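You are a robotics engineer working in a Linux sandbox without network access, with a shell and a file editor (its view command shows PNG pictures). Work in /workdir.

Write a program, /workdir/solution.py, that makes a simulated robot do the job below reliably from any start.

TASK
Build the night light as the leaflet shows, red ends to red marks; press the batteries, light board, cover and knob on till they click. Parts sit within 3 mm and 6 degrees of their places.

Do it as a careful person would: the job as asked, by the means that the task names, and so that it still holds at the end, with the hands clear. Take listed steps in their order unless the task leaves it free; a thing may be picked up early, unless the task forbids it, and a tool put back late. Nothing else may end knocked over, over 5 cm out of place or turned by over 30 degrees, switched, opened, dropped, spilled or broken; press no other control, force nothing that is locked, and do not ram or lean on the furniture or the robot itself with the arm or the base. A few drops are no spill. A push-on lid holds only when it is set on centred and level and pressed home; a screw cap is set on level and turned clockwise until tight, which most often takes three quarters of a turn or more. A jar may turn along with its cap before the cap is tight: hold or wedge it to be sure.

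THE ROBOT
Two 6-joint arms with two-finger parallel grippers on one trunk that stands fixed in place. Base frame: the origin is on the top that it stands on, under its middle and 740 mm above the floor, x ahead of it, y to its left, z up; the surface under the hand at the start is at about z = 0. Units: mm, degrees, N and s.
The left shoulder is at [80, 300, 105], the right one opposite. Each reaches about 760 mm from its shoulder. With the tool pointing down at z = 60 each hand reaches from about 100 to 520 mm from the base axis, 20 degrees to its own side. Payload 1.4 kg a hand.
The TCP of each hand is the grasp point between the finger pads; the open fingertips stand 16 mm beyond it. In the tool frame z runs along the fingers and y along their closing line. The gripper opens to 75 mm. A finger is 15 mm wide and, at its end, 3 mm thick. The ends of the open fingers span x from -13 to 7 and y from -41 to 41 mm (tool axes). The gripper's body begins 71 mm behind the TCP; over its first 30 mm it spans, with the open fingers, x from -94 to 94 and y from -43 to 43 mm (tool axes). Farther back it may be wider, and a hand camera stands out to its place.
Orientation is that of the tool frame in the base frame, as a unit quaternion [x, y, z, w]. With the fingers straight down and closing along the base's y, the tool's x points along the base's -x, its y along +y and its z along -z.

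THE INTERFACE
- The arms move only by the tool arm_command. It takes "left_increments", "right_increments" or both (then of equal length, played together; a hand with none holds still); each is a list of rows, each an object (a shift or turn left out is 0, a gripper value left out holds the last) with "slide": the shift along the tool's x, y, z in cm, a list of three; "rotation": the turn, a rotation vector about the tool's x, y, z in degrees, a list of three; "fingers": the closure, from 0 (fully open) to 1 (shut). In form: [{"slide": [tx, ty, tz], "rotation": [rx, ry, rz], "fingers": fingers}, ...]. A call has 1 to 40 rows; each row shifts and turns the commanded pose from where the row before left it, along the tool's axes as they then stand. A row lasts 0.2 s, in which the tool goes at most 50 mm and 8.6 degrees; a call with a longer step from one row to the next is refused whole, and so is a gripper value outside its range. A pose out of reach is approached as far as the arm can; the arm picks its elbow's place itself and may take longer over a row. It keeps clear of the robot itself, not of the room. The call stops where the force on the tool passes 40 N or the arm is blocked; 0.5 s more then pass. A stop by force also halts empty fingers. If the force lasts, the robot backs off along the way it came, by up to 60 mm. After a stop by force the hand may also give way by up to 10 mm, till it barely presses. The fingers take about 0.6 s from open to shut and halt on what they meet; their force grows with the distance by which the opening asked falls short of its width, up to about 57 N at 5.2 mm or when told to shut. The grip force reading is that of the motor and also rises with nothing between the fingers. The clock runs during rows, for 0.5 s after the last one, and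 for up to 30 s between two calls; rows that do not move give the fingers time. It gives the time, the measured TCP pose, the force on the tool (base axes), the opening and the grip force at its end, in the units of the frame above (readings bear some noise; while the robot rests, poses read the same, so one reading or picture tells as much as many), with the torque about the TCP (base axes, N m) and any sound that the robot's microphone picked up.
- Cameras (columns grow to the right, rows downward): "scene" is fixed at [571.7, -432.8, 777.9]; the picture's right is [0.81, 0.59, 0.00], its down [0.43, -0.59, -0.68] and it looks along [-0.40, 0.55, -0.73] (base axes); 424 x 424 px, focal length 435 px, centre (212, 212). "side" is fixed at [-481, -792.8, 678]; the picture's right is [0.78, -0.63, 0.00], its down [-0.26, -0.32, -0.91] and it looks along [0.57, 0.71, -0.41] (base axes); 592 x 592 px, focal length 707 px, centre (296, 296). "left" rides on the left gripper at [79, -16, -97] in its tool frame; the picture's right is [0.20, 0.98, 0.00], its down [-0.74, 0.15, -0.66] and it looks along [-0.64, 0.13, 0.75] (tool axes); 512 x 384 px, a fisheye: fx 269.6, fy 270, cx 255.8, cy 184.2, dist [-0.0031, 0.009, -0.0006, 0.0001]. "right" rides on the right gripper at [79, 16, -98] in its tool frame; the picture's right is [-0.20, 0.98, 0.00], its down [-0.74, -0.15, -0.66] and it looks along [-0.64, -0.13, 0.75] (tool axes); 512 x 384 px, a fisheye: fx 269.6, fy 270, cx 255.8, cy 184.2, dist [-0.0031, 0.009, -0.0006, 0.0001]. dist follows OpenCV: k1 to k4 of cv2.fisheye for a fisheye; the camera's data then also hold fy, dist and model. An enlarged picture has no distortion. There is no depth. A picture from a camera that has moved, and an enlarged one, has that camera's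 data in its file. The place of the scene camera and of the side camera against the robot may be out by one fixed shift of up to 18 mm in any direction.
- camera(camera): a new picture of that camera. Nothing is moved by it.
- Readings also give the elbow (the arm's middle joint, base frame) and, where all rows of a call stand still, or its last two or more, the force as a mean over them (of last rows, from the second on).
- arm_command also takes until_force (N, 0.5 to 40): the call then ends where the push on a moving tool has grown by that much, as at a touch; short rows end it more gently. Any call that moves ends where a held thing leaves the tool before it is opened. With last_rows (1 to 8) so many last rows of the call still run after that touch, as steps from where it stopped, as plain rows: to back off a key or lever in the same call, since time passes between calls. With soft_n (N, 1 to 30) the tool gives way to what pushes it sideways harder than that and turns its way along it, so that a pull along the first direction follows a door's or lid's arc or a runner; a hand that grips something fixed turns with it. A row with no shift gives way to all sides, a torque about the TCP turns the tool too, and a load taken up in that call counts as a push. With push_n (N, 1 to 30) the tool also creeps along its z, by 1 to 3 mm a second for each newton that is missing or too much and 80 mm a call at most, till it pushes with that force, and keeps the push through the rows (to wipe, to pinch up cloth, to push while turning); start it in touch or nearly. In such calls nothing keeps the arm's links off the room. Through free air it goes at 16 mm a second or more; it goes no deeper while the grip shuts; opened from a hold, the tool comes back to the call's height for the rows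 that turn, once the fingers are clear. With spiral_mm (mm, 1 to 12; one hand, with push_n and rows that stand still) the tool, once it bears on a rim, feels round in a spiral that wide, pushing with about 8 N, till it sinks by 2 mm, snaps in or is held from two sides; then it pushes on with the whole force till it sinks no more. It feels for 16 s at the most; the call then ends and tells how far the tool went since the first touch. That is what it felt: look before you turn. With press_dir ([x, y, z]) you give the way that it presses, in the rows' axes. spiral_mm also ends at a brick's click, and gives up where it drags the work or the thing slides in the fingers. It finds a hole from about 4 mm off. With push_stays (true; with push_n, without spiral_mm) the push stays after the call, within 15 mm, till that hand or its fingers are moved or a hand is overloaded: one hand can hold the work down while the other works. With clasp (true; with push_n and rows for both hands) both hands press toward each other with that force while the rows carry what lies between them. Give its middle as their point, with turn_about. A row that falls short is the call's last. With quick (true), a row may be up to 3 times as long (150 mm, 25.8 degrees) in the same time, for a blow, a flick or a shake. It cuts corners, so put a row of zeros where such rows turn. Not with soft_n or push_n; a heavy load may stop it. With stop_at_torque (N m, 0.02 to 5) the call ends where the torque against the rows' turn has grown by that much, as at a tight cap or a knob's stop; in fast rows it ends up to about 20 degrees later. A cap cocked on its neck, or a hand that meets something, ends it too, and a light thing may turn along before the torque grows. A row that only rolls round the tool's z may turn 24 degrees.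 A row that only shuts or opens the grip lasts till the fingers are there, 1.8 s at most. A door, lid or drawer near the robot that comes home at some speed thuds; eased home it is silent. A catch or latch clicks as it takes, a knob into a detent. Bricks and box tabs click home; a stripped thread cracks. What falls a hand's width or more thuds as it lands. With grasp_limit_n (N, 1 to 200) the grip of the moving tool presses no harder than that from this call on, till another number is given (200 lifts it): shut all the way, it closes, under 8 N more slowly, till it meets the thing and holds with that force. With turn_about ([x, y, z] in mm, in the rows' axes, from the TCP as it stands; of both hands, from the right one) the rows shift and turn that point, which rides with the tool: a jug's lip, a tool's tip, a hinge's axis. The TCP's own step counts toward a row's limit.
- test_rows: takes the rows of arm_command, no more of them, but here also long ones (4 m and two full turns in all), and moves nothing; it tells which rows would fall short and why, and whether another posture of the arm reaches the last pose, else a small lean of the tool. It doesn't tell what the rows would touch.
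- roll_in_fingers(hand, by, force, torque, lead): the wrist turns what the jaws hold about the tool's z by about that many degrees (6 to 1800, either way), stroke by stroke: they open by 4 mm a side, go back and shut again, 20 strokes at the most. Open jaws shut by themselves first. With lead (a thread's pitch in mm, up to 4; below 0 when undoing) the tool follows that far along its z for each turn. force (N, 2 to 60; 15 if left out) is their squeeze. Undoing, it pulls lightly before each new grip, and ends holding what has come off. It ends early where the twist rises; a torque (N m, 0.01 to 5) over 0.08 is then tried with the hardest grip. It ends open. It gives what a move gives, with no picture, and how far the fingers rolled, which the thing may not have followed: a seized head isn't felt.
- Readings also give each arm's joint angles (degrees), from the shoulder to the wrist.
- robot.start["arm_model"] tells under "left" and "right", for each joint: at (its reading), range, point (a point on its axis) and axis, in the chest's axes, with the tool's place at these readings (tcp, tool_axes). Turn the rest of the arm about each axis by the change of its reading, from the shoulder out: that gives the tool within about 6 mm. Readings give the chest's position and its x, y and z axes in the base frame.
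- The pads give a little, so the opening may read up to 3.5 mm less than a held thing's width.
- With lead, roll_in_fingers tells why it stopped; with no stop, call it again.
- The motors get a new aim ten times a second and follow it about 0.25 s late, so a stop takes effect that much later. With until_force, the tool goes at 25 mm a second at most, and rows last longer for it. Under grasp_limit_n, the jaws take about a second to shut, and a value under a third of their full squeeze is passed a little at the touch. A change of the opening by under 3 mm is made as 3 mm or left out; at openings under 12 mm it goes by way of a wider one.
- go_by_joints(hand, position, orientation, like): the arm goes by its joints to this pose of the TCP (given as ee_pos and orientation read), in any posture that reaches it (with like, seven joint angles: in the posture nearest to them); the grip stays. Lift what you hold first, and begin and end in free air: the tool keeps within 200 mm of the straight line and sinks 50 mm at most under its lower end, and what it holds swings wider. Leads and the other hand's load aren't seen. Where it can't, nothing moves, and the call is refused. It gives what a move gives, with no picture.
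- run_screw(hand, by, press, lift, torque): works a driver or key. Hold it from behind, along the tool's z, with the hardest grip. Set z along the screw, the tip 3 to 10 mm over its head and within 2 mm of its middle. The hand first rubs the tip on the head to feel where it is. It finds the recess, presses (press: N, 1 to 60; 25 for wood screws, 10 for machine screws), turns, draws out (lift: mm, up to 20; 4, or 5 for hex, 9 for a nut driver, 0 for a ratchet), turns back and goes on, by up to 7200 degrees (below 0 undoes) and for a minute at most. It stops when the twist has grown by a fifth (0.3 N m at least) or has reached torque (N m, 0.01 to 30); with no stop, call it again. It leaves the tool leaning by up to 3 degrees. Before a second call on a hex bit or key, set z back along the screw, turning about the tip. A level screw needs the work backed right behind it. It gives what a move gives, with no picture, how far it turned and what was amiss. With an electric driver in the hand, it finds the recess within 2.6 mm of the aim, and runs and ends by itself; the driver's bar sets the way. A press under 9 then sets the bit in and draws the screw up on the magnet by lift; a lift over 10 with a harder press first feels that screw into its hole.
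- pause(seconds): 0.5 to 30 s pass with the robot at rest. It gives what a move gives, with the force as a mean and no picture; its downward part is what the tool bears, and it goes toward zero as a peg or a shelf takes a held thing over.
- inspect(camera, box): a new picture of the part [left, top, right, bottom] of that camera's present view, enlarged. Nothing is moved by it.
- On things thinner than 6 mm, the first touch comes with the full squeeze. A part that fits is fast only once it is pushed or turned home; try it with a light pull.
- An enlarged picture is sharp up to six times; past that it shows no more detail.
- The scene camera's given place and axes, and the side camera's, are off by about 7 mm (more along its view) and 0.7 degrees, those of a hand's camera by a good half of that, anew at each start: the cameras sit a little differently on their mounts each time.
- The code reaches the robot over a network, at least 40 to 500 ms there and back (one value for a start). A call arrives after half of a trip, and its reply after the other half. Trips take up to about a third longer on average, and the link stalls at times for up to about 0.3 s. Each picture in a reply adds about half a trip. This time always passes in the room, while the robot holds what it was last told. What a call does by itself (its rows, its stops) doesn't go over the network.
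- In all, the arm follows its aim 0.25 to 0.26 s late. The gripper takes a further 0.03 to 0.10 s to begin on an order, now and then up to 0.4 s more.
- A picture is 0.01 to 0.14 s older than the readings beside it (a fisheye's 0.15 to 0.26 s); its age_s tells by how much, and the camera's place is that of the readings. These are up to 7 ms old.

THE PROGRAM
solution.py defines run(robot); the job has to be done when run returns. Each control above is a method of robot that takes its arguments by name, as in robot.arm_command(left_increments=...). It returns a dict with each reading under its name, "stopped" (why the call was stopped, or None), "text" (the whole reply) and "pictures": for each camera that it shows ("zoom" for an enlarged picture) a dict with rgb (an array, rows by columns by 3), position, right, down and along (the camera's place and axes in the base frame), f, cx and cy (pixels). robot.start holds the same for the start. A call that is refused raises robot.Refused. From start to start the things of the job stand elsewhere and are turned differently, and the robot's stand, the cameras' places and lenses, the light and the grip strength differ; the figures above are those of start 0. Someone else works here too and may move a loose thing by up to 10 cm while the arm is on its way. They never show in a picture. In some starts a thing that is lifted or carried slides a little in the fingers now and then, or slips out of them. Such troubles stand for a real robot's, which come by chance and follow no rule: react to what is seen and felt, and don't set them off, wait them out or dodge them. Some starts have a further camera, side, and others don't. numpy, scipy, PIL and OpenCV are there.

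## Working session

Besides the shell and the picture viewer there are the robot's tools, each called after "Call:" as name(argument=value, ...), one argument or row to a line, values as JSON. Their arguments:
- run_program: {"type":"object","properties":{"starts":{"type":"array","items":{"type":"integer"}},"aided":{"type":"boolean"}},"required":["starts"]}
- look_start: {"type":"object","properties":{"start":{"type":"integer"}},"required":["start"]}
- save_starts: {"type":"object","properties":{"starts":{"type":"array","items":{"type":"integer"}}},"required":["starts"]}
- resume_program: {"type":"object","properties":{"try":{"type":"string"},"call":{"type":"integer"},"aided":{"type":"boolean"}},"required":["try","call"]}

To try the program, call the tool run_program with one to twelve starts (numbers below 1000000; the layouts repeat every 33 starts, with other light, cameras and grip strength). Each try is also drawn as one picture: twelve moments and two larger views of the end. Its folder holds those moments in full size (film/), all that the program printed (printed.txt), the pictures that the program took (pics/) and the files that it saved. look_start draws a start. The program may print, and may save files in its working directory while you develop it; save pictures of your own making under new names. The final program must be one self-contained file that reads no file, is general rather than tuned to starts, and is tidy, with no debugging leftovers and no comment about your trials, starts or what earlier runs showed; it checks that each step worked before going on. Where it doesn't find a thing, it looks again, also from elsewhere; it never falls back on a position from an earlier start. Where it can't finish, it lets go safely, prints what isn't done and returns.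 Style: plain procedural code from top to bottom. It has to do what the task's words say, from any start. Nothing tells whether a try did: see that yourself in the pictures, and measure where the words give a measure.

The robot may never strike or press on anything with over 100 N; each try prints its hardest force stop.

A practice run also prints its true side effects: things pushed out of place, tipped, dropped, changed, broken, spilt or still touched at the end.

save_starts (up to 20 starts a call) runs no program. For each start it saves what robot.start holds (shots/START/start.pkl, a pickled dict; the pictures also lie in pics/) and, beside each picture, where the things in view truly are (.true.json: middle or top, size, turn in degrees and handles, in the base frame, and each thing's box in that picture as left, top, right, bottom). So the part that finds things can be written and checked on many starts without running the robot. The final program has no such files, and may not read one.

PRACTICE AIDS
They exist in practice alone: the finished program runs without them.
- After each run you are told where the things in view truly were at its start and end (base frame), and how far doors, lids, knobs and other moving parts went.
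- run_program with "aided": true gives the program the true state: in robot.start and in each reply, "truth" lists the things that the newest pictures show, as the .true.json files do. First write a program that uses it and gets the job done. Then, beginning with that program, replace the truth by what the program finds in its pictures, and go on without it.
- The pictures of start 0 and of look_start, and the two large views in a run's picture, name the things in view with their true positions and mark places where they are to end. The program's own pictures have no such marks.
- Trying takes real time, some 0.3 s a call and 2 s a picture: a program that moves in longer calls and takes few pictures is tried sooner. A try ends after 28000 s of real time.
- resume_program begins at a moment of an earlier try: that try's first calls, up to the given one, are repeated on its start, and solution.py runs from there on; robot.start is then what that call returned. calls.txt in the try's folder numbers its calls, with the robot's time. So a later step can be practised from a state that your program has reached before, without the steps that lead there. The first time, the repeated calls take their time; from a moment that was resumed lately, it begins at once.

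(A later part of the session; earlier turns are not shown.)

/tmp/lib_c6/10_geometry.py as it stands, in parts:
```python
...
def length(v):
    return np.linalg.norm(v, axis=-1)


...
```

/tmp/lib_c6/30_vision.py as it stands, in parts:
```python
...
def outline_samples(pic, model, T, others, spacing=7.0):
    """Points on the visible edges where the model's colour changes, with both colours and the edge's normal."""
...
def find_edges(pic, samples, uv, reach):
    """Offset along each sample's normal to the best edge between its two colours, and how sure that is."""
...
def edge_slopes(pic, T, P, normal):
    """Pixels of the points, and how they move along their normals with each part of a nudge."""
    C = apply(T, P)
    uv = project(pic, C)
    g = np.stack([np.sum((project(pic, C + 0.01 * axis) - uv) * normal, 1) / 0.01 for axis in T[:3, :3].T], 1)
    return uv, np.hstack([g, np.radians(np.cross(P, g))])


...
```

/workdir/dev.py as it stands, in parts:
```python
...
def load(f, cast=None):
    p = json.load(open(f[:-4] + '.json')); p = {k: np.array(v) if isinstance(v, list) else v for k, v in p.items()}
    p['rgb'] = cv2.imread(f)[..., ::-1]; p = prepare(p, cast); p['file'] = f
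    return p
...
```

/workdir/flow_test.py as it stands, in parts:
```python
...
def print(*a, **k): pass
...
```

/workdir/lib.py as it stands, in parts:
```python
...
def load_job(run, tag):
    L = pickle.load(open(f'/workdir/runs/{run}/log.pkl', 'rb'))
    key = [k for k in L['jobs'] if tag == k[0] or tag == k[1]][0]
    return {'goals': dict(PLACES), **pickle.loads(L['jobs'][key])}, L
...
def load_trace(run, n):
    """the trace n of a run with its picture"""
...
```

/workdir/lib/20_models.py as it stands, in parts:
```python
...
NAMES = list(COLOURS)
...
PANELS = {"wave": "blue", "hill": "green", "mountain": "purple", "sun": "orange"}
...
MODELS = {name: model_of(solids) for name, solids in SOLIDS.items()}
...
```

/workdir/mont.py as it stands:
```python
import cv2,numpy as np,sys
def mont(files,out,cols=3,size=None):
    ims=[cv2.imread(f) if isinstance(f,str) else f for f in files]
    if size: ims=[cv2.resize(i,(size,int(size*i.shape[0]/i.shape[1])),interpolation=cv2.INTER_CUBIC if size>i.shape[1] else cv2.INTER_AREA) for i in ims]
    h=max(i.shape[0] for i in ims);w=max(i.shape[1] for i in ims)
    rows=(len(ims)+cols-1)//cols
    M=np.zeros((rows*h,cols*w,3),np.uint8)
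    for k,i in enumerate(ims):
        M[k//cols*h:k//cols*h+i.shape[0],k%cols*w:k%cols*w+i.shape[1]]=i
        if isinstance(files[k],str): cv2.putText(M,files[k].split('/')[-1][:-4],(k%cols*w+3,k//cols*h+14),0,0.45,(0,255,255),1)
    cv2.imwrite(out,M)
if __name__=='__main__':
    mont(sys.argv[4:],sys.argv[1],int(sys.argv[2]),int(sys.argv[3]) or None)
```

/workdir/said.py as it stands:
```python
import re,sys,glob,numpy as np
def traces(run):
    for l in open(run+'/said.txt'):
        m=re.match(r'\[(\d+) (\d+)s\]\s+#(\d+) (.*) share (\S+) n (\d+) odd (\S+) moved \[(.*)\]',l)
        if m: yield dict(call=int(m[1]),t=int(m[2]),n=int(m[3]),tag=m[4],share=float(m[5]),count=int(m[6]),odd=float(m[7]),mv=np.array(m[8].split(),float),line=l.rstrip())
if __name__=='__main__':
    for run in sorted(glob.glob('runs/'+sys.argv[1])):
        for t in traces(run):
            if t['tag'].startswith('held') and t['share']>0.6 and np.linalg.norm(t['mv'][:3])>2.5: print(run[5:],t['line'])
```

View /workdir/v/a.png

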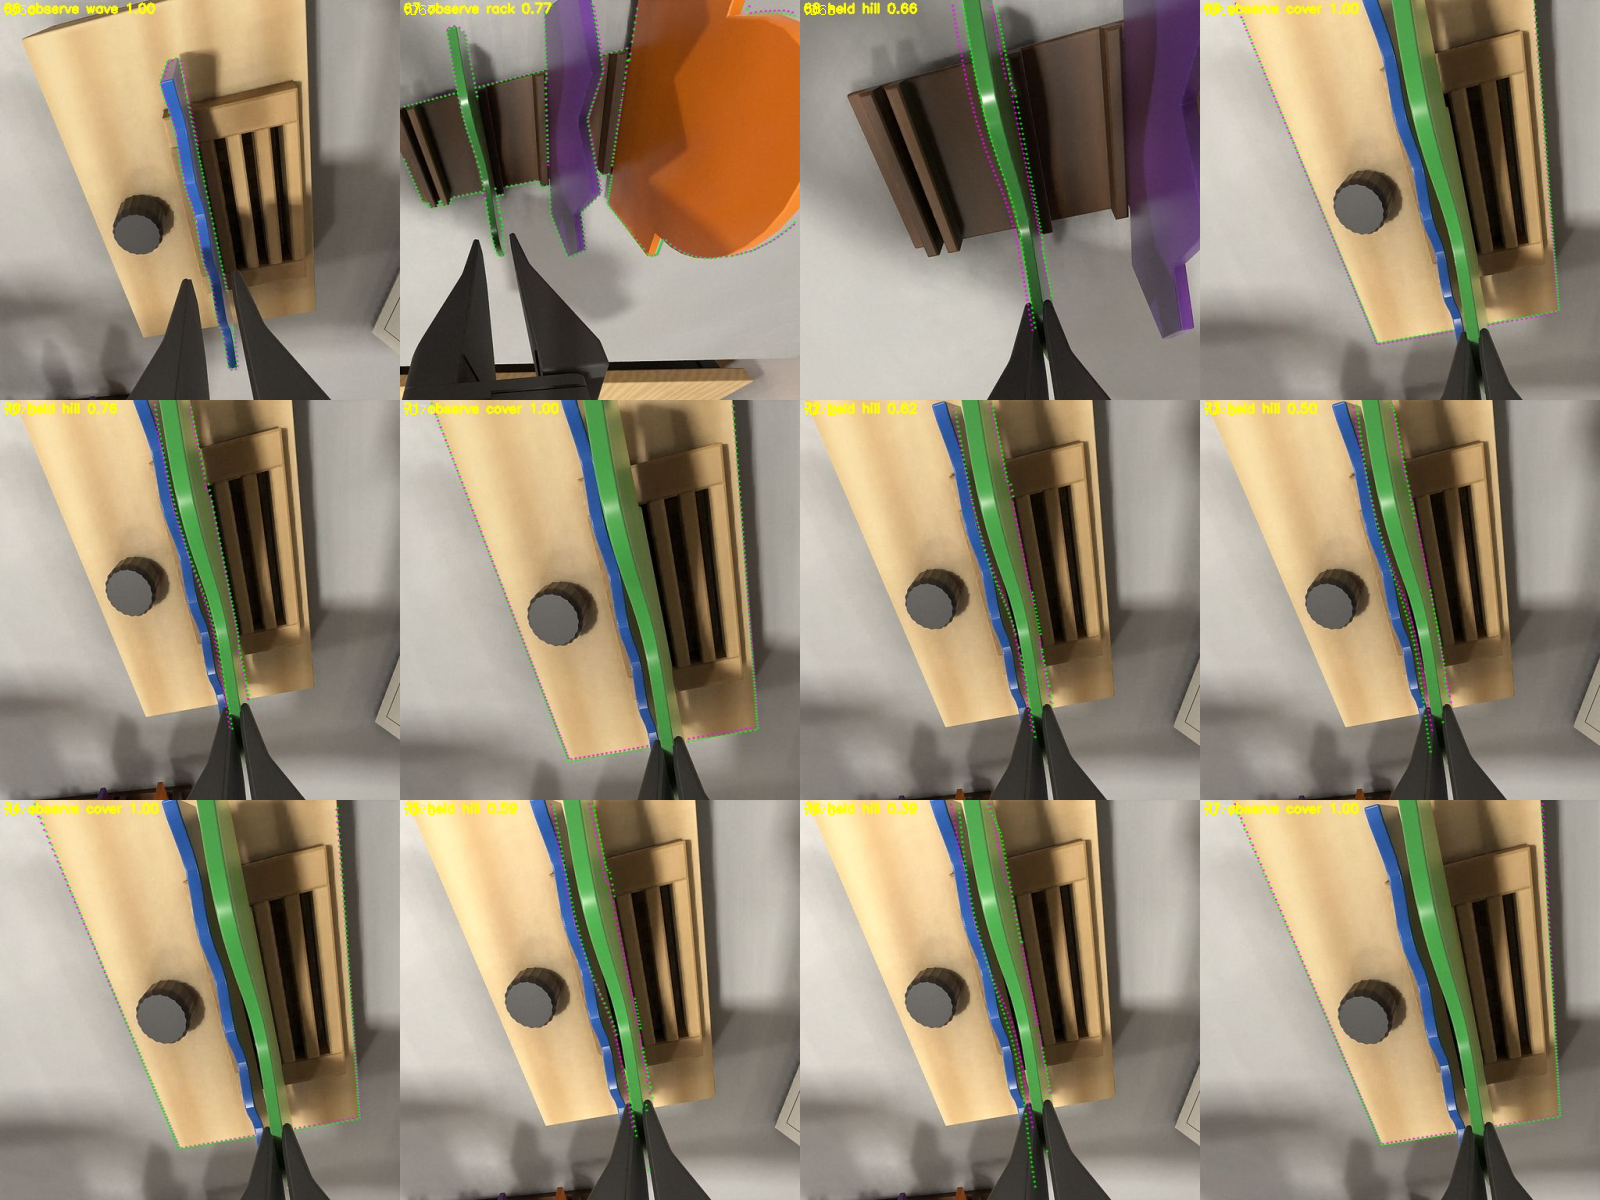

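```bash
cd /workdir && grep -n -A62 '===== mountain' runs/018_start57/said.txt | cut -c1-150 | head -75; echo; grep -n -B1 -A5 'try sun' runs/018_start57/said.txt | cut -c1-150 | head -40
```

```text
167:[279 466s] ===== mountain right score 107 True out [0. 0. 1.] pitch 35
168-[282 479s]   #88 observe rack share 0.75 n 164 odd 1 moved [-0.1 -4.3 -7.4 -2.2 -1.2  0.6]
169-[284 488s]   #89 observe rack share 0.81 n 219 odd 11 moved [ 4.1  2.7  2.9 -1.1 -1.   0.3]
170-[286 490s]   #90 observe rack share 0.80 n 232 odd 2 moved [ 0.5  0.4  0.3 -0.3 -0.3  0.1]
171-[289 495s] closed mountain 2.9 [-0.4  0.3  0.  -0.2  0.1 -0.2]
172-[291 497s]   #91 held mountain share 0.95 n 90 odd -1 moved [ 0.1 -0.1 -0.2 -0.  -0.3  0.1]
173-[293 501s]   #92 observe rack share 0.83 n 202 odd 6 moved [ 0.3 -1.   0.8  0.2 -0.3 -0.3]
174-[294 501s]   #93 held mountain share 0.94 n 89 odd -1 moved [-0.4 -0.1  1.2 -0.2 -0.5  0.1]
175-[296 503s]   #94 observe rack share 0.84 n 198 odd 3 moved [-0.   0.2  1.   0.1 -0.1 -0.3]
176-[298 506s] try mountain rack (0, 0) 5
177-[299 508s] down mountain [  -4.9   -0.4   13.    -9.5    0.1 -179.5] [0.3 0.3 0.8]
178-[300 511s] down mountain [   5.8    0.5   12.3   -9.5    0.1 -179.6] [ 1.3  1.7 -0. ]
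179-[301 512s] down mountain [   4.3   -0.9    8.2   -3.7   -0.  -179.7] [-2.  -1.9 -1.8]
180-[302 515s] down mountain [  -1.9   -0.7    0.1   -0.5    0.2 -179.5] [-1.1 -1.6 -1.4]
181:[305 519s] ===== mountain right score 103 True out [0. 0. 1.] pitch 40
182-[307 522s]   #95 observe rack share 0.78 n 226 odd 6 moved [-0.5 -1.6 -0.4 -0.4 -0.2  0.6]
183-[309 526s] closed mountain 2.9 [ 0.1  0.7 -0.1  0.   0.1  0.2]
184-[311 528s]   #96 held mountain share 0.90 n 86 odd -1 moved [ 1.3 -0.  -0.1  0.  -0.1  0.1]
185-[313 534s]   #97 observe cover share 1.00 n 108 odd 5 moved [-0.1  2.   4.7  0.4 -0.9  0.6]
186-[314 534s]   #98 held mountain share 0.89 n 85 odd -1 moved [ 1.5 -0.2  0.1 -0.1 -1.1  0.2]
187-[316 537s]   #99 observe cover share 0.99 n 107 odd 5 moved [-0.  -1.   1.1  0.3 -0.6  0.1]
188-[321 544s]     unsettled [ 0.1 -0.7 -0.7  0.1  0.2 -0. ]
189-[321 544s] try mountain cover (0, 0) 5
190-[322 546s] down mountain [ 5.7  0.8 15.   0.  -6.1  0.1] [1.  1.6 0.9]
191-[323 548s] down mountain [-0.2 -0.5 15.9 -0.  -7.2  0. ] [1.7 3.4 0.6]
192-[325 549s]   #100 held mountain share 0.95 n 88 odd -1 moved [ 0.2 -0.2  0.1 -0.1 -0.3  0.1]
193-[327 552s]   #101 observe cover share 1.00 n 100 odd 6 moved [ 0.2  2.2 -0.1  0.2 -0.3  0.3]
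194-[332 558s]     unsettled [-2.1  0.5 -2.1 -0.1 -0.  -0.1]
195-[332 558s] try mountain cover (0, 0) 5
196-[333 561s] down mountain [ 4.8 -0.2 11.8  0.1 -5.9 -0.1] [1.3 2.1 0.6]
197-[334 563s] down mountain [ 0.2 -2.5 14.5 -0.4 -7.  -0.3] [2.3 3.6 0.2]
198-[335 565s] down mountain [-2.5 -0.7 14.3 -0.4 -3.   0.1] [-3.8 -5.3 -2.5]
199-[337 566s]   #102 held mountain share 0.89 n 84 odd -1 moved [-0.3 -0.2 -0.  -0.   0.3  0.1]
200-[339 568s]   #103 observe cover share 1.00 n 104 odd 1 moved [ 0.  -0.7  0.5  0.1 -0.3  0. ]
201-[342 572s] try mountain cover (0, 1.3) 5
202-[343 574s] down mountain [ 8.2  1.1 16.1 -0.1 -6.8  0. ] [1.5 2.  1.1]
203-[345 576s]   #104 held mountain share 0.98 n 85 odd -1 moved [ 0.3 -0.2  0.1 -0.1 -0.4  0.1]
204-[347 578s]   #105 observe cover share 0.99 n 103 odd 3 moved [-0.5 -1.5  0.   0.1 -0.2 -0.1]
205-[352 584s]     unsettled [ 1.9 -0.8 -0.8  0.1  0.4 -0. ]
206-[352 584s] try mountain cover (0, -1.3) 5
207-[353 587s] down mountain [ 4.1  0.1 11.4  0.1 -5.9  0. ] [2.  2.7 0.8]
208-[354 589s] down mountain [ 0.5 -0.9 14.4 -0.2 -7.2 -0. ] [2.9 4.7 0.6]
209-[355 590s] down mountain [-1.9 -0.5 14.2 -0.4 -3.1  0.1] [-0.9 -1.7 -0.6]
210-[357 592s]   #106 held mountain share 0.83 n 79 odd -1 moved [-0.4 -0.1 -0.9  0.1  0.9  0.1]
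211-[359 594s]   #107 observe cover share 1.00 n 101 odd 1 moved [ 0.1  0.8  0.2  0.2 -0.3 -0. ]
212-[364 601s]     unsettled [-0.6 -0.7  2.   0.1 -0.2  0.2]
213-[364 601s] try mountain cover (1.5, 0.7) 5
214-[365 603s] down mountain [ 7.2  1.3 14.8  0.  -6.1  0.2] [0.9 0.6 0.3]
215-[366 605s] down mountain [ 0.5 -0.9 13.2 -0.2 -6.8 -0.1] [2.3 3.5 0.1]
216-[367 607s] down mountain [ 0.3  1.6 12.7 -0.2 -3.   0.2] [-2.6 -4.1 -2.4]
217-[369 608s]   #108 held mountain share 0.83 n 78 odd -1 moved [ 0.2 -0.2  1.  -0.1 -0.8  0.1]
218-[371 610s]   #109 observe cover share 0.99 n 104 odd 1 moved [-0.1 -1.   0.2  0.1 -0.1 -0. ]
219-[376 617s]     unsettled [-0.1 -0.9 -0.2  0.1  0.2 -0. ]
220-[376 617s] try mountain cover (-1.5, -0.7) 5
221-[377 619s] down mountain [ 5.5  0.4 15.5  0.  -6.4  0.1] [1.  1.6 0.5]
222-[381 628s]   #110 observe rack share 0.83 n 192 odd 5 moved [ 0.4 -1.   0.2  0.3 -0.5 -0.3]
223-[382 628s]   #111 held mountain share 0.96 n 94 odd -1 moved [-0.7 -0.2  0.8 -0.2 -0.1  0.1]
224-[384 630s]   #112 observe rack share 0.83 n 194 odd 4 moved [ 0.6  1.2  0.4  0.1 -0.2 -0.5]
225-[388 636s] try mountain rack (0, 0) 5
226-[389 638s] down mountain [  -5.3   -0.2   12.3   -9.7    0.2 -179.6] [ 0.  -0.2  0.7]
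227-[390 640s] down mountain [  7.    0.5  10.7   9.   -0.3 179.8] [ 1.2  1.3 -0.3]
228-[391 642s] down mountain [   5.9   -0.9    5.6   -3.5    0.1 -179.7] [-2.1 -1.6 -1.6]
229-[392 644s] down mountain [  -1.9   -0.7    0.6   -1.     0.4 -179.4] [-0.8 -1.4  0.8]
230:[395 649s] ===== mountain right score 103 True out [0. 0. 1.] pitch 40
231-[397 651s]   #113 observe rack share 0.77 n 225 odd 4 moved [-0.7 -0.9 -0.6 -0.4 -0.2  0.5]
232-[399 655s] closed mountain 2.9 [-0.3  0.5 -0.8  0.2 -0.3  0.1]
233-[401 657s]   #114 held mountain share 0.86 n 78 odd -1 moved [ 1.1 -0.1  0.1 -0.1 -0.1  0. ]
234-[403 663s]   #115 observe cover share 0.99 n 108 odd 0 moved [ 0.5  0.   0.2  0.1 -0.2 -0. ]
235-[404 663s]   #116 held mountain share 0.96 n 79 odd -1 moved [ 0.9 -0.1  0.7 -0.1 -1.2  0.1]
236-[406 666s]   #117 observe cover share 1.00 n 105 odd 1 moved [-0.2 -0.2 -0.   0.2 -0.2 -0. ]
237-[411 672s]     unsettled [ 0.5 -0.7  1.2  0.2  0.  -0. ]
238-[411 672s] try mountain cover (0, 0) 5
239-[412 674s] down mountain [ 6.1  0.4 15.6 -0.1 -6.4  0.2] [0.4 1.  0.3]
240-[414 676s]   #118 held mountain share 0.96 n 81 odd -1 moved [ 0.5 -0.2 -0.7 -0.1  0.2  0.1]
241-[416 678s]   #119 observe cover share 1.00 n 104 odd 0 moved [-0.1  0.4  0.3  0.1 -0.2  0.1]

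476-[830 1286s]     unsettled [-1.   1.1  1.3 -0.2 -0.3 -0.1]
477:[830 1286s] try sun cover (0, 0) 5
478-[831 1288s] down sun [ 6.5 -0.4 13.9  0.2 -6.6 -0.1] [0.7 1.9 0.8]
479-[832 1291s] down sun [ 0.9 -0.5 14.4 -0.  -7.4  0.3] [2.  3.5 0.1]
480-[833 1293s] down sun [-1.4 -0.8 15.  -0.1 -3.4  0.3] [-2.1 -2.6 -1.4]
481-[835 1294s]   #214 held sun share 0.64 n 73 odd -1 moved [-12.1  -0.8  -2.2  -0.9   3.4   0.3]
482-[835 1294s]   #215 held sun share 0.72 n 86 odd -1 moved [-16.8  -0.2   2.4  -1.1   3.1  -0. ]
--
484-[842 1303s]     unsettled [ 4.3  1.7  3.  -0.2  0.2  0.1]
485:[842 1303s] try sun cover (0, 0) 5
486-[843 1306s] down sun [ 6.7 -2.3 14.3 -0.2 -6.5 -0.1] [1.7 2.2 0.9]
487-[844 1308s] down sun [-2.3 -2.6 14.2 -0.3 -6.9 -0.1] [1.5 2.6 0.8]
488-[845 1310s] down sun [-2.7 -1.7 13.  -0.1 -3.  -0.1] [-0.8 -1.8 -0.7]
489-[847 1312s]   #217 held sun share 0.58 n 70 odd -1 moved [-11.6  -0.2   0.5  -1.    4.7   0.2]
490-[847 1312s]   #218 held sun share 0.62 n 74 odd -1 moved [-15.4  -0.1   1.3  -1.2   5.5   0.1]
--
492-[854 1320s]     unsettled [ 1.7  1.3 -0.3 -0.1  0.3  0. ]
493:[854 1320s] try sun cover (0, 1.3) 5
494-[855 1323s] down sun [ 5.4  0.5 16.1 -0.1 -6.2 -0.1] [0.8 0.7 0.5]
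495-[857 1324s]   #220 held sun share 0.68 n 86 odd -1 moved [-8.3 -1.1 -4.1 -1.7  1.8  0.6]
496-[859 1326s]   #221 observe cover share 0.98 n 49 odd 1 moved [-0.3 -0.7  0.   0.   0.  -0.1]
497:[862 1330s] try sun cover (0, -1.3) 5
498-[863 1332s] down sun [ 3.8 -2.7 11.3 -0.  -5.9 -0.2] [ 1.6  2.2 -0.1]
499-[864 1334s] down sun [-8.  -3.1 10.9  0.2 -5.7 -0. ] [ 0.6  1.2 -0.5]
500-[865 1336s] down sun [-6.2 -1.9 11.1 -0.1 -2.7 -0. ] [-1.5 -2.9 -1.9]
501-[867 1338s]   #222 held sun share 0.67 n 87 odd -1 moved [ 2.7  0.2  4.  -1.1 -0.8 -0.1]
502-[869 1340s]   #223 observe cover share 1.00 n 46 odd 5 moved [ 0.6  2.3 -0.2  0.1 -0.   0.4]
503-[874 1346s]     unsettled [ 0.9  0.7  1.   0.   0.  -0.1]
504:[874 1346s] try sun cover (1.5, 0.7) 5
505-[875 1349s] down sun [ 6.1  0.6 12.4  0.1 -6.  -0. ] [0.2 0.5 0. ]
506-[876 1351s] down sun [-6.5 -2.1 11.4 -0.1 -5.7 -0.2] [2.2 3.8 0.1]
507-[877 1353s] down sun [-3.9 -0.3 11.4 -0.3 -2.5 -0.2] [-1.6 -2.7 -1.8]
508-[879 1355s]   #224 held sun share 0.59 n 76 odd -1 moved [-6.9 -1.6 -4.  -2.   3.3  0.8]
509-[879 1355s]   #225 held sun share 0.57 n 74 odd -1 moved [-8.5 -1.6 -3.6 -2.   4.9  0.7]
--
511-[886 1364s]     unsettled [ 0.7  1.1  0.4 -0.   0.1 -0.1]
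512:[886 1364s] try sun cover (-1.5, -0.7) 5
513-[887 1366s] down sun [-6.9 -1.6  9.9  0.1  6.4 -0.1] [2.1 3.5 1.1]
514-[888 1368s] down sun [ 4.2 -2.1 11.2  0.2  6.4 -0. ] [-2.6 -4.8 -2.4]
515-[889 1371s] down sun [ 8.9 -4.   9.  -0.2  1.5 -0.4] [3.1 4.  1.4]
```

```bash
cd /workdir && sed -n 462,477p runs/018_start57/said.txt | cut -c1-150; rm -f v/*.png; python mont.py v/a.png 4 400 runs/018_start57/t{209,211,212,214,215,217,218,220,222,224,225,227}.jpg
```

```text
[803 1241s]   panel sun [(0.26, array([343.,  32.,  12.]), array([ 1. , -0.2,  0. ])), (0.25, array([378.,  56.,  28.]), array([ 0.8, -0.1,  0.5])), (
[804 1241s]   #204 found 0.66 True sun share 1.00 n 113 odd 0 moved [-7.7 -2.6 -6.2 -1.   6.   1.3]
[806 1246s]   #205 observe sun share 0.98 n 102 odd 1 moved [ 0.8 -1.1 -0.5  0.1  0.1  0.3]
[806 1246s] ===== sun right score 104 True out [0. 0. 1.] pitch 40
[809 1256s]   #206 observe sun share 0.78 n 104 odd 2 moved [-0.5 -0.4  1.1  0.2  0.   0.5]
[811 1258s]   #207 observe sun share 0.80 n 118 odd 2 moved [-0.9 -0.8  0.7  0.1 -0.  -0.1]
[815 1264s]     unsettled [-1.5 -0.4 -1.5  0.3 -0.4 -0.1]
[816 1265s] closed sun 3.1 [ 1.8  0.2  1.7 -0.2  0.5  0.2]
[818 1267s]   #208 held sun share 0.73 n 81 odd -1 moved [ 1.7 -0.5  0.8 -0.3 -0.9  0.1]
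[820 1274s]   #209 observe cover share 1.00 n 65 odd 2 moved [ 0.3 -1.6  0.3 -0.   0.  -0.2]
[822 1276s]   #210 observe cover share 1.00 n 63 odd 0 moved [ 0.  -0.3  0.   0.1  0.1 -0. ]
[823 1276s]   #211 held sun share 0.63 n 67 odd -1 moved [-0.4 -0.5  0.  -0.2  0.1  0. ]
[823 1276s]   #212 held sun share 0.63 n 68 odd -1 moved [-4.7  0.   4.1 -0.1  2.3 -0.2]
[825 1280s]   #213 observe cover share 1.00 n 58 odd 2 moved [-1.1 -1.   0.2 -0.1  0.1 -0.1]
[830 1286s]     unsettled [-1.   1.1  1.3 -0.2 -0.3 -0.1]
[830 1286s] try sun cover (0, 0) 5
```

View /workdir/v/a.png

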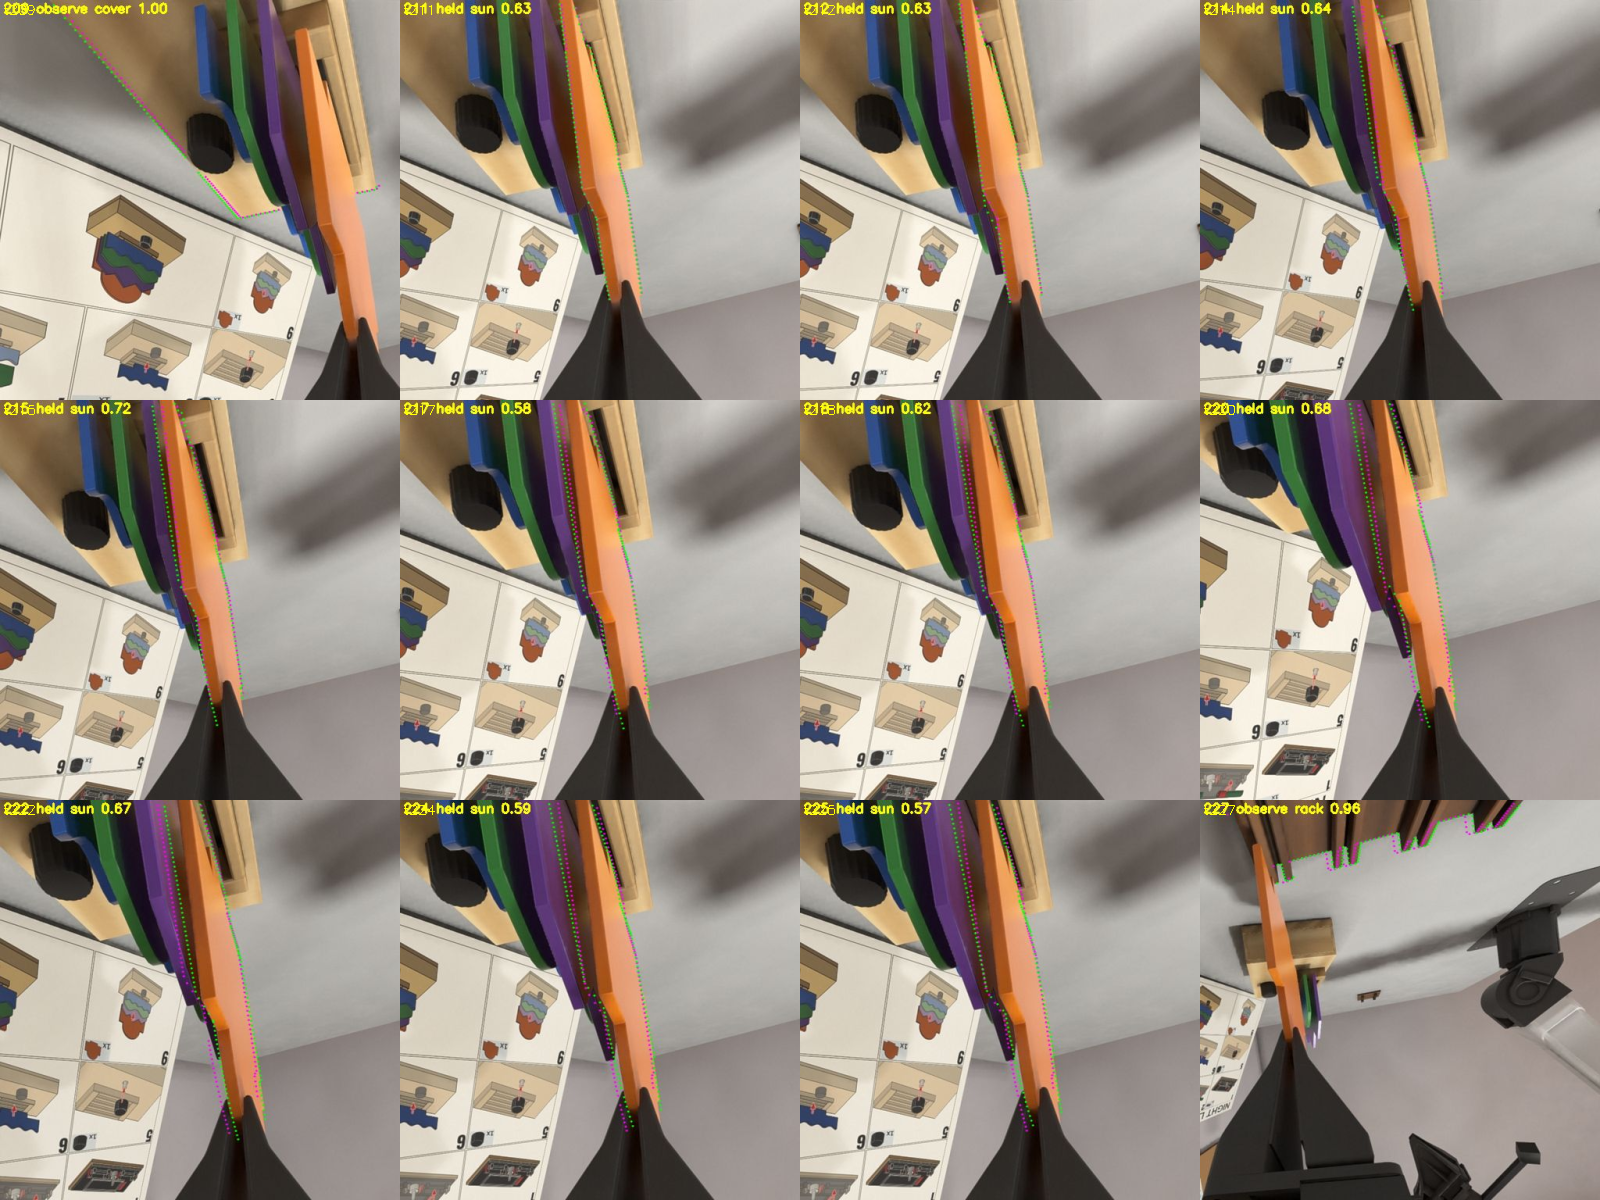

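```bash
cd /workdir && cat devlib/exp5.py; cat ed.py; cat panel_eval.py | head -40; ls runs/018_start57 | grep -v '^t[0-9]' ; head -5 runs/018_start57/calls.txt; grep -n -B2 -A16 '===== sun' runs/018_start54/said.txt | cut -c1-150 | head -60
```

```text
# ---------------------------------------------------------------- drop harness (practice only): panels only, each let fall once
DROP = {'armed': None, 'from': None, 'after': 0}
plain_send = send
def send(job, hand, joints, opening=None, **options):
    arm = job['arms'][hand]
    if arm['holds'] and arm['holds'] == DROP['armed']:
        joints = np.array(joints)
        P = frames(np.vstack([arm['aim'], joints]), hand)[-1][:, :3, 3]
        gone = np.cumsum(length(np.diff(P, axis=0)))
        if gone[-1] > DROP['after']:
            k = int(np.argmax(gone > DROP['after'])); name = arm['holds']; DROP['armed'] = None
            if k: plain_send(job, hand, joints[:k])
            arm['holds'] = None
            rest = joints[k:k + 3]
            plain_send(job, hand, rest, 14)
            job['last seen'][name] = held_pose(job, hand)[:3, 3]
            SAY(job, 'DROPPED', name, held_pose(job, hand)[:3, 3])
            raise Setback('test drop')
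        DROP['after'] -= gone[-1]
    return plain_send(job, hand, joints, opening, **options)
def run(robot):
    job = begin(robot)
    rnd = np.random.default_rng(int(abs(robot.start['left_ee_pos'][0] * 1000 + robot.start['right_ee_pos'][2] * 77)))
    for hand in SIDE:
        raise_hand(job, hand); find_mount(job, hand)
    survey(job)
    KEEP(job, 'surveyed')
    for name in PANELS:
        DROP.update(armed=name, after=rnd.uniform(15, 150))
        try:
            fit_part(job, name); print('fitted', name)
        except Trouble as trouble:
            print('Stopped:', trouble); SAY(job, 'TROUBLE', trouble); KEEP(job, 'trouble')
            for hand, arm in job['arms'].items():
                if arm['holds']: let_go(job, hand)
            break
    for hand in SIDE: park(job, hand)
import os
os.chdir('/workdir')
def sub(f,a,b,n=1):
    f = f if '/' in f else [os.path.join('lib',x) for x in sorted(os.listdir('lib')) if x.startswith(f)][0]
    s=open(f).read(); assert s.count(a)>=1,(f,a); open(f,'w').write(s.replace(a,b) if n==0 else s.replace(a,b,n))
def cut(f,start,end,new):
    """replace from the line starting with `start` up to (not incl.) the one starting with `end` (None: file end)"""
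    f = f if '/' in f else [os.path.join('lib',x) for x in sorted(os.listdir('lib')) if x.startswith(f)][0]
    s=open(f).read(); i=s.index(start); j=len(s) if end is None else s.index(end,i+1)
    open(f,'w').write(s[:i]+new+s[j:])
exec(open('/workdir/lib.py').read())
import re
def flat(G):
    nrm = G[:3, 1] * np.sign(G[1, 1])
    F = PAD @ nudge(np.r_[0, 0, 0, np.degrees(np.cross(nrm, (0, 1, 0)))]) @ inv(PAD) @ G
    return shift(y=-F[1, 3]) @ F
def cases(pattern):
    out = []
    for run in sorted(glob.glob('runs/' + pattern)):
        L = pickle.load(open(run + '/log.pkl', 'rb')); tr = {t['n']: t for t in L['traces']}
        for name in PANELS:
            held, down = [], None
            for l in open(run + '/said.txt'):
                m = re.search(r'#(\d+) held ' + name, l)
                if m: held.append(int(m[1]))
                m = re.search(r'down %s \(.*?\) \[(.*?)\]' % name, l)
                if m: down = np.array(m[1].split(), float)
            if down is None or down[2] > 2: continue
            hand = L['log'][tr[held[0]]['call']][1]['camera']; M = tr[held[0]]['mount'][hand]
            used = None
            for n in held:
                if tr[n]['fit']['share'] > 0.55 and tr[n]['fit']['count'] >= 20: used = M @ tr[n]['fit']['pose']
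            first = M @ tr[held[0]]['T']
            used = first if used is None else used
            calls = {}; [calls.setdefault(tr[n]['call'], n) for n in held]
            out.append(dict(run=run[5:], name=name, held=list(calls.values()), true=used @ shift(*-down[:3]), used=used, first=first, M=M))
    return out
if __name__ == '__main__':
    for c in cases(sys.argv[1]):
        e = lambda G: (inv(c['true']) @ G)[:3, 3].round(1)
        print(c['run'], '%-8s' % c['name'], len(c['held']), 'used', e(c['used']), 'take', e(c['first']), 'flat', e(flat(c['first'])))
calls.txt
film
film.png
log.pkl
pics
printed.txt
said.txt
solution.py
1 2.3 s arm_command
2 5.3 s arm_command
3 6.8 s arm_command
4 6.9 s inspect
5 8.5 s arm_command
137-[247 507s] down mountain [-1.   0.6 -0.3  0.3  0.6  0.3] [1.4 0.3 2.1]
138-[251 512s]   #72 observe mountain share 0.95 n 81 odd 0 moved [-0.3 -0.2 -0.3 -0.   0.   0.2]
139:[251 512s] ===== sun right score 123 True out [0. 0. 1.] pitch 0
140-[253 520s]   MOVED? rack 46.29016435632173
141-[253 520s]   #73 observe rack share 0.76 n 181 odd 39 moved [ 1.1 -0.3  2.2  2.2 -0.5 -0. ]
142-[255 524s] closed sun 3.2 [ 0.6 -0.4 -0.4 -0.3  0.4  0. ]
143-[257 526s]   #74 held sun share 0.89 n 110 odd -1 moved [-0.7 -0.  -3.7  0.2  0.6  0.1]
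144-[260 537s]   #75 observe cover share 0.99 n 84 odd 1 moved [ 1.2  0.9 -0.3  0.2 -0.2  0. ]
145-[261 537s]   #76 held sun share 0.78 n 102 odd -1 moved [-0.3  0.2 -0.6  0.4  0.4  0.1]
146-[263 540s]   #77 observe cover share 1.00 n 93 odd 1 moved [ 0.9 -0.4  0.4  0.  -0.2 -0. ]
147-[265 543s] try sun cover (0, 0) 5
148-[266 545s] down sun [   4.7   -0.9   12.5    9.6   -0.2 -179.7] [0.5 1.4 0.8]
149-[267 548s] down sun [  -5.3   -0.4   13.2   10.1    0.5 -179.5] [ 0.8 -1.2 -1.6]
150-[268 550s] down sun [  -4.4   -0.4   10.8    3.6    0.8 -179.9] [-0.7  0.6  3. ]
151-[270 552s]   #78 held sun share 0.78 n 93 odd -1 moved [ 1.1 -4.  -1.5 -1.4  1.4 -0. ]
152-[272 554s]   #79 observe cover share 0.95 n 94 odd 3 moved [ 1.6 -0.6  0.4  0.  -0.2 -0.2]
153-[277 561s]     unsettled [ 0.1  0.7  0.5 -0.2  0.   0.1]
154-[277 561s] try sun cover (0, 0) 5
155-[278 563s] down sun [   5.9   -0.6   13.     9.7   -0.4 -179.7] [-0.4  1.7  1. ]
--
168-[301 614s]   #86 UNSEEN sun share 0.41 n 24 odd -1 moved [ 0.3 -0.   1.  -0.1 -0.1 -0.1]
169-[303 616s]   #87 observe sun share 0.72 n 67 odd 1 moved [1.4 1.  0.4 0.  0.1 0.2]
170:[303 616s] ===== sun left score 124 True out [0. 0. 1.] pitch 25
171-[306 631s]   #88 UNSEEN sun share 0.32 n 41 odd -1 moved [ 7.  -1.1 10.6 -0.3  0.2 -1.9]
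172-[309 644s]   #89 UNSEEN sun share 0.51 n 49 odd -1 moved [ 1.  -0.   0.7 -0.1 -0.2  0. ]
173-[309 644s] SETBACK the sun is not where it was
174-[311 647s]   panel sun [(0.23, array([189., -70.,  51.]), array([0.3, 0.9, 0.1])), (0.18, array([105., -88.,  26.]), array([-0.4, -0.8,  0.5])), (
175-[312 647s]   #90 found 0.51 False sun share 0.26 n 38 odd -1 moved [30.9  0.8 17.2 -2.4 -9.6  7.4]
176-[315 658s]   panel sun [(0.15, array([ -59., -107.,   47.]), array([-1. ,  0. ,  0.3])), (0.15, array([-78., -94.,  76.]), array([-1. ,  0.1,  0. 
177-[316 658s]   #91 found 0.21 False sun share 0.14 n 14 odd -1 moved [ 7.6  0.7 -2.5  0.4 -8.3  0.1]
178-[318 664s]   panel sun [(0.38, array([162.,  -2.,  15.]), array([-0.1, -1. , -0.1])), (0.39, array([201., -41.,  39.]), array([-0.1, -0.7,  0.7]))
179-[319 664s]   #92 found 0.65 False sun share 0.53 n 49 odd -1 moved [ 1.4 -6.5  4.8 -6.3 -3.9 -2.6]
180-[322 675s]   panel sun [(0.8, array([121., -42.,  46.]), array([0.3, 0.9, 0.3])), (0.78, array([201., -85.,  81.]), array([0.5, 0.8, 0.3])), (0.79
181-[323 675s]   #93 found 0.65 True sun share 0.91 n 118 odd 1 moved [ 12.1 -15.2  15.1 -19.6 -18.1  -2.9]
182-[325 684s]   #94 observe sun share 0.94 n 68 odd 2 moved [ 1.5  0.7 -0.8  0.5 -0.   0.2]
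183:[325 684s] ===== sun left score 124 True out [0. 0. 1.] pitch 25
184-[328 698s]   #95 UNSEEN sun share 0.33 n 39 odd -1 moved [ 6.6 -1.3 11.9 -0.3  1.5 -1.8]
185-[331 710s]   #96 observe sun share 0.67 n 40 odd 1 moved [ 1.2  0.1 -1.3 -0.1 -0.   0.2]
186-[336 727s] closed sun 3.2 [-0.3  1.   0.1 -0.2  0.3 -0. ]
187-[338 729s]   #97 held sun share 0.28 n 19 odd -1 moved [-14.2   0.2   1.9  -0.4   0.9  -0.4]
188-[338 729s]   #98 held sun share 0.35 n 25 odd -1 moved [-20.8   0.4   3.9  -0.    0.9  -0.1]
189-[340 732s]   #99 observe cover share 1.00 n 132 odd 2 moved [ 2.1  0.8  0.8 -0.  -0.1  0.3]
190-[341 732s]   #100 held sun share 0.51 n 35 odd -1 moved [-0.9  0.1  0.8  0.1 -0.2 -0.1]
191-[341 732s]   #101 held sun share 0.52 n 36 odd -1 moved [-0.8  0.1  0.9  0.1 -0.3 -0.1]
192-[343 735s]   #102 observe cover share 1.00 n 142 odd 0 moved [ 0.4 -0.   0.4 -0.1  0.1 -0. ]
193-[343 735s] try sun cover (0, 0) 5
194-[344 738s] down sun [ -6.7  -0.3  12.    9.8  -0.1 179.6] [ 0.2 -0.8  0.4]
195-[345 740s] down sun [  0.1   0.9  10.   11.2  -0.6 179.2] [-0.9 -0.  -0.3]
196-[346 742s] down sun [ -0.9   0.    2.7   5.2  -0.7 179.5] [-0.1 -2.4  0.6]
197-[347 744s] down sun [ -1.3  -0.8   0.2   0.4   0.3 179.4] [-0.5 -1.9  2.7]
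198-[351 749s]   #103 UNSEEN sun share 0.41 n 30 odd -1 moved [ 0.7 -1.   0.4 -1.7 -0.2 -1.5]
199-[354 761s]   #104 UNSEEN sun share 0.48 n 31 odd -1 moved [ 0.3  0.8 -0.4  0.1  0.  -0.4]
```

```bash
cd /workdir && grep -h UNSEEN runs/018*/said.txt | awk '{print $5}' | sort | uniq -c; sed -n 155,169p runs/018_start54/said.txt | cut -c1-150; sed -n 199,215p runs/018_start54/said.txt | cut -c1-150; rm -f v/*.png; python mont.py v/a.png 4 400 runs/018_start54/t{082,083,084,086,087,088,089,095,097,103,104,105}.jpg
```

```text
      4 board
      1 cover
      5 hill
      4 knob
      1 mountain
      1 rack
      2 second
     15 sun
      4 wave
[278 563s] down sun [   5.9   -0.6   13.     9.7   -0.4 -179.7] [-0.4  1.7  1. ]
[279 566s] down sun [  -7.1    0.    12.6    9.6   -0.2 -179.5] [ 0.6 -0.9 -0.9]
[280 568s] down sun [ -4.5  -0.    8.7  -3.8  -0.3 179.8] [-1.1  1.5  2.7]
[281 571s] down sun [  -3.2    1.     6.7   -0.8    2.  -179.9] [-1.3 -0.3  9.2]
[285 576s]   #80 UNSEEN sun share 0.75 n 67 odd 40 moved [-7.3 -3.6 -0.9 -0.9 -1.1  0.3]
[288 587s]   #81 UNSEEN sun share 0.96 n 71 odd 125 moved [-0.9 -0.7  5.5  0.1 -7.9  0. ]
[290 591s]   #82 UNSEEN sun share 0.86 n 62 odd 118 moved [-0.3 -0.1  6.4  0.1 -7.7 -0.2]
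[292 595s]   #83 UNSEEN sun share 0.43 n 31 odd -1 moved [-7.1  2.5  4.6  2.5 -1.1  0.5]
[292 595s] SETBACK the sun is not seen at its place
[294 598s]   panel sun [(0.23, array([171., -77., 139.]), array([0.3, 0.9, 0.1])), (0.2, array([ 166., -108.,   34.]), array([-0. , -0.8,  0.5])), (0.
[295 598s]   #84 found 0.57 False sun share 0.47 n 32 odd -1 moved [ 1.7 -4.6 19.1  0.9  0.2 -0.5]
[298 609s]   panel sun [(0.72, array([120., -47.,  39.]), array([0.3, 0.9, 0.2])), (0.72, array([120., -48.,  39.]), array([0.3, 0.9, 0.2])), (0.72, a
[299 609s]   #85 found 0.69 True sun share 0.94 n 124 odd 1 moved [ 11.   -8.7  12.8 -11.6 -15.2  -0.6]
[301 614s]   #86 UNSEEN sun share 0.41 n 24 odd -1 moved [ 0.3 -0.   1.  -0.1 -0.1 -0.1]
[303 616s]   #87 observe sun share 0.72 n 67 odd 1 moved [1.4 1.  0.4 0.  0.1 0.2]
[354 761s]   #104 UNSEEN sun share 0.48 n 31 odd -1 moved [ 0.3  0.8 -0.4  0.1  0.  -0.4]
[356 764s]   #105 UNSEEN sun share 0.34 n 36 odd -1 moved [-0.7 -1.2  0.7 -1.3 -0.5 -0.3]
[358 767s]   #106 observe sun share 0.74 n 78 odd 0 moved [ 0.1  0.3 -0.2 -0.1 -0.1 -0.5]
[361 777s]   #107 observe cover share 1.00 n 34 odd 3 moved [-2.8 -0.3  1.1 -0.1  0.4  0.1]
[362 777s]   #108 observe wave share 0.97 n 108 odd 1 moved [-0.8 -0.1  0.2  0.5 -0.1 -0.1]
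[363 777s]   #109 observe hill share 1.00 n 90 odd 1 moved [-0.5  0.   0.5  0.2  0.   0.4]
[364 777s]   #110 observe mountain share 1.00 n 94 odd 0 moved [-0.1  0.   0.9  0.4  0.1  0.2]
[365 777s]   #111 observe sun share 1.00 n 50 odd 0 moved [ 0.  -0.2 -0.3 -0.1  0.2 -0.5]
```

View /workdir/v/a.png

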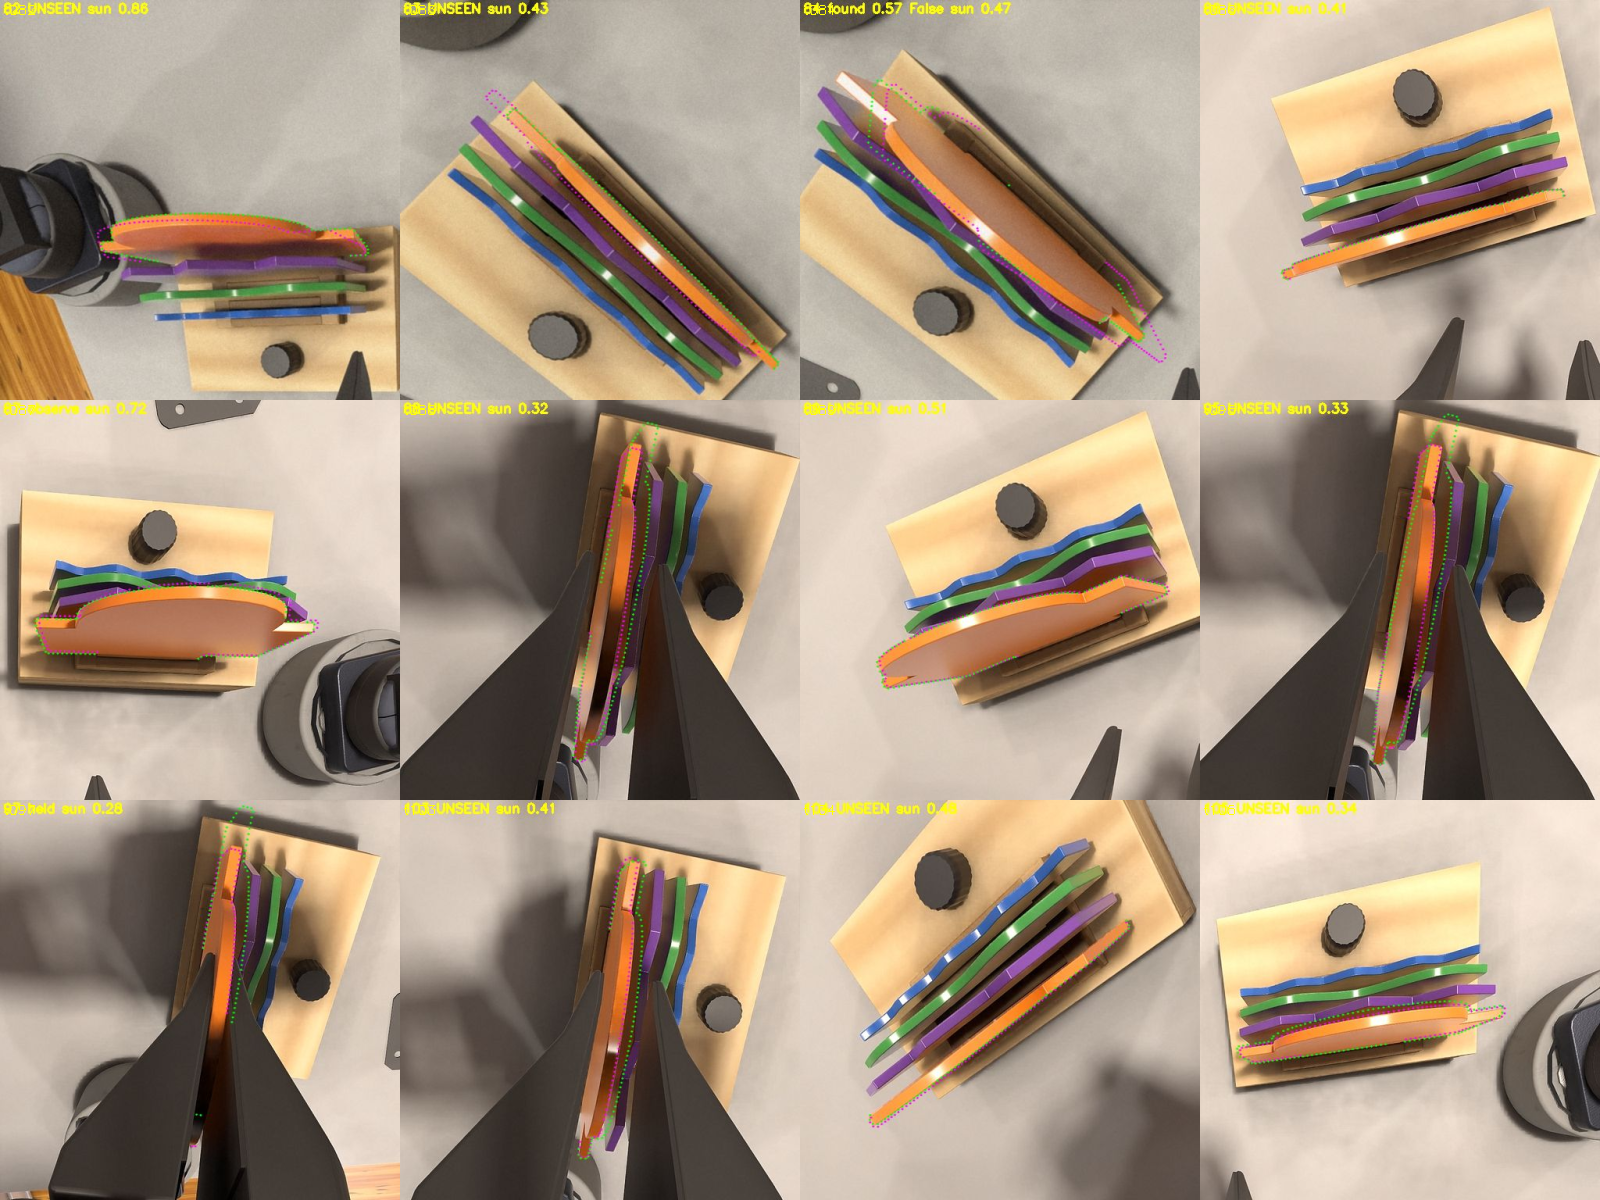

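```bash
cd /workdir && cat regress.py | head -50; cat > t.py <<'EOF'
exec(open('/workdir/lib.py').read())
from collections import defaultdict
stat = defaultdict(lambda: [0, 0])
for run in sorted(glob.glob('runs/018*')):
    run = run[5:]
    L = pickle.load(open(f'runs/{run}/log.pkl', 'rb'))
    for t in L['traces']:
        if t['name'] in PANELS and t['tag'] in ('observe',) and t['fit']['share'] > 0.55:
            t, pic, others, hand = load_trace(run, t['n'])
            T = t['fit']['pose']; model = MODELS[t['name']]
            s = outline_samples(pic, model, T, others)
            uv, J = edge_slopes(pic, T, s['P'], s['normal'])
            off, sure = find_edges(pic, s, uv, 3)
            close = max(1.5, 0.3 * pic["f"] / length(T[:3, 3]))
            for o, b, f in zip(s['own'], s['beyond'], (sure > 0.2) & (abs(off) < close)):
                stat[NAMES[o], NAMES[b]][0] += f; stat[NAMES[o], NAMES[b]][1] += 1
for k, v in sorted(stat.items()): print(k, v[1], '%.2f' % (v[0] / v[1]))
EOF
python t.py
```

```text
exec(open('/workdir/lib.py').read())
from said import traces
import collections
out = {}
for run in sorted(glob.glob('runs/01[56]_*'))[::2]:
    seen = collections.Counter()
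    for tr in traces(run):
        tag = tr['tag'].replace('UNSEEN', 'observe')
        if not tag.startswith(('observe', 'held')) or 'rack' in tag: continue
        seen[tag] += 1
        if seen[tag] > 2: continue
        t, pic, others, hand = load_trace(run[5:], tr['n'])
        f = fit_pose(pic, MODELS[t['name']], t['fit']['pose'], spread(1, 0.5), others, reaches=(5, 4, 3))
        out[run, tr['n'], tag.replace('first ', '').replace('second ', '')] = f['share'], f['pose']
pickle.dump(out, open(sys.argv[1], 'wb'))
if len(sys.argv) > 2:
    old = pickle.load(open(sys.argv[2], 'rb')); c = collections.defaultdict(list)
    for k in out: c[k[2]].append((old[k][0], out[k][0], length(gap(old[k][1], out[k][1])[:3])))
    for k, v in sorted(c.items()):
        v = np.array(v); print('%-18s' % k, len(v), 'old', np.percentile(v[:, 0], [0, 25, 50]), 'new', np.percentile(v[:, 1], [0, 25, 50]), 'shift', np.percentile(v[:, 2], [50, 100]))
('blue', 'green') 290 0.97
('blue', 'shade') 96 0.58
('blue', 'table') 226 0.84
('blue', 'wood') 1400 0.84
('green', 'blue') 223 0.76
('green', 'dark') 5 1.00
('green', 'paper') 1 1.00
('green', 'purple') 412 0.94
('green', 'shade') 176 0.81
('green', 'table') 333 0.74
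('green', 'wood') 1033 0.67
('orange', 'blue') 6 0.33
('orange', 'brown') 146 0.12
('orange', 'dark') 8 0.38
('orange', 'green') 77 0.66
('orange', 'paper') 209 0.91
('orange', 'purple') 151 0.80
('orange', 'shade') 105 0.30
('orange', 'table') 1966 0.69
('orange', 'wood') 465 0.36
('purple', 'green') 132 0.64
('purple', 'orange') 577 0.95
('purple', 'paper') 32 0.94
('purple', 'shade') 139 0.74
('purple', 'table') 334 0.63
('purple', 'wood') 747 0.56
```

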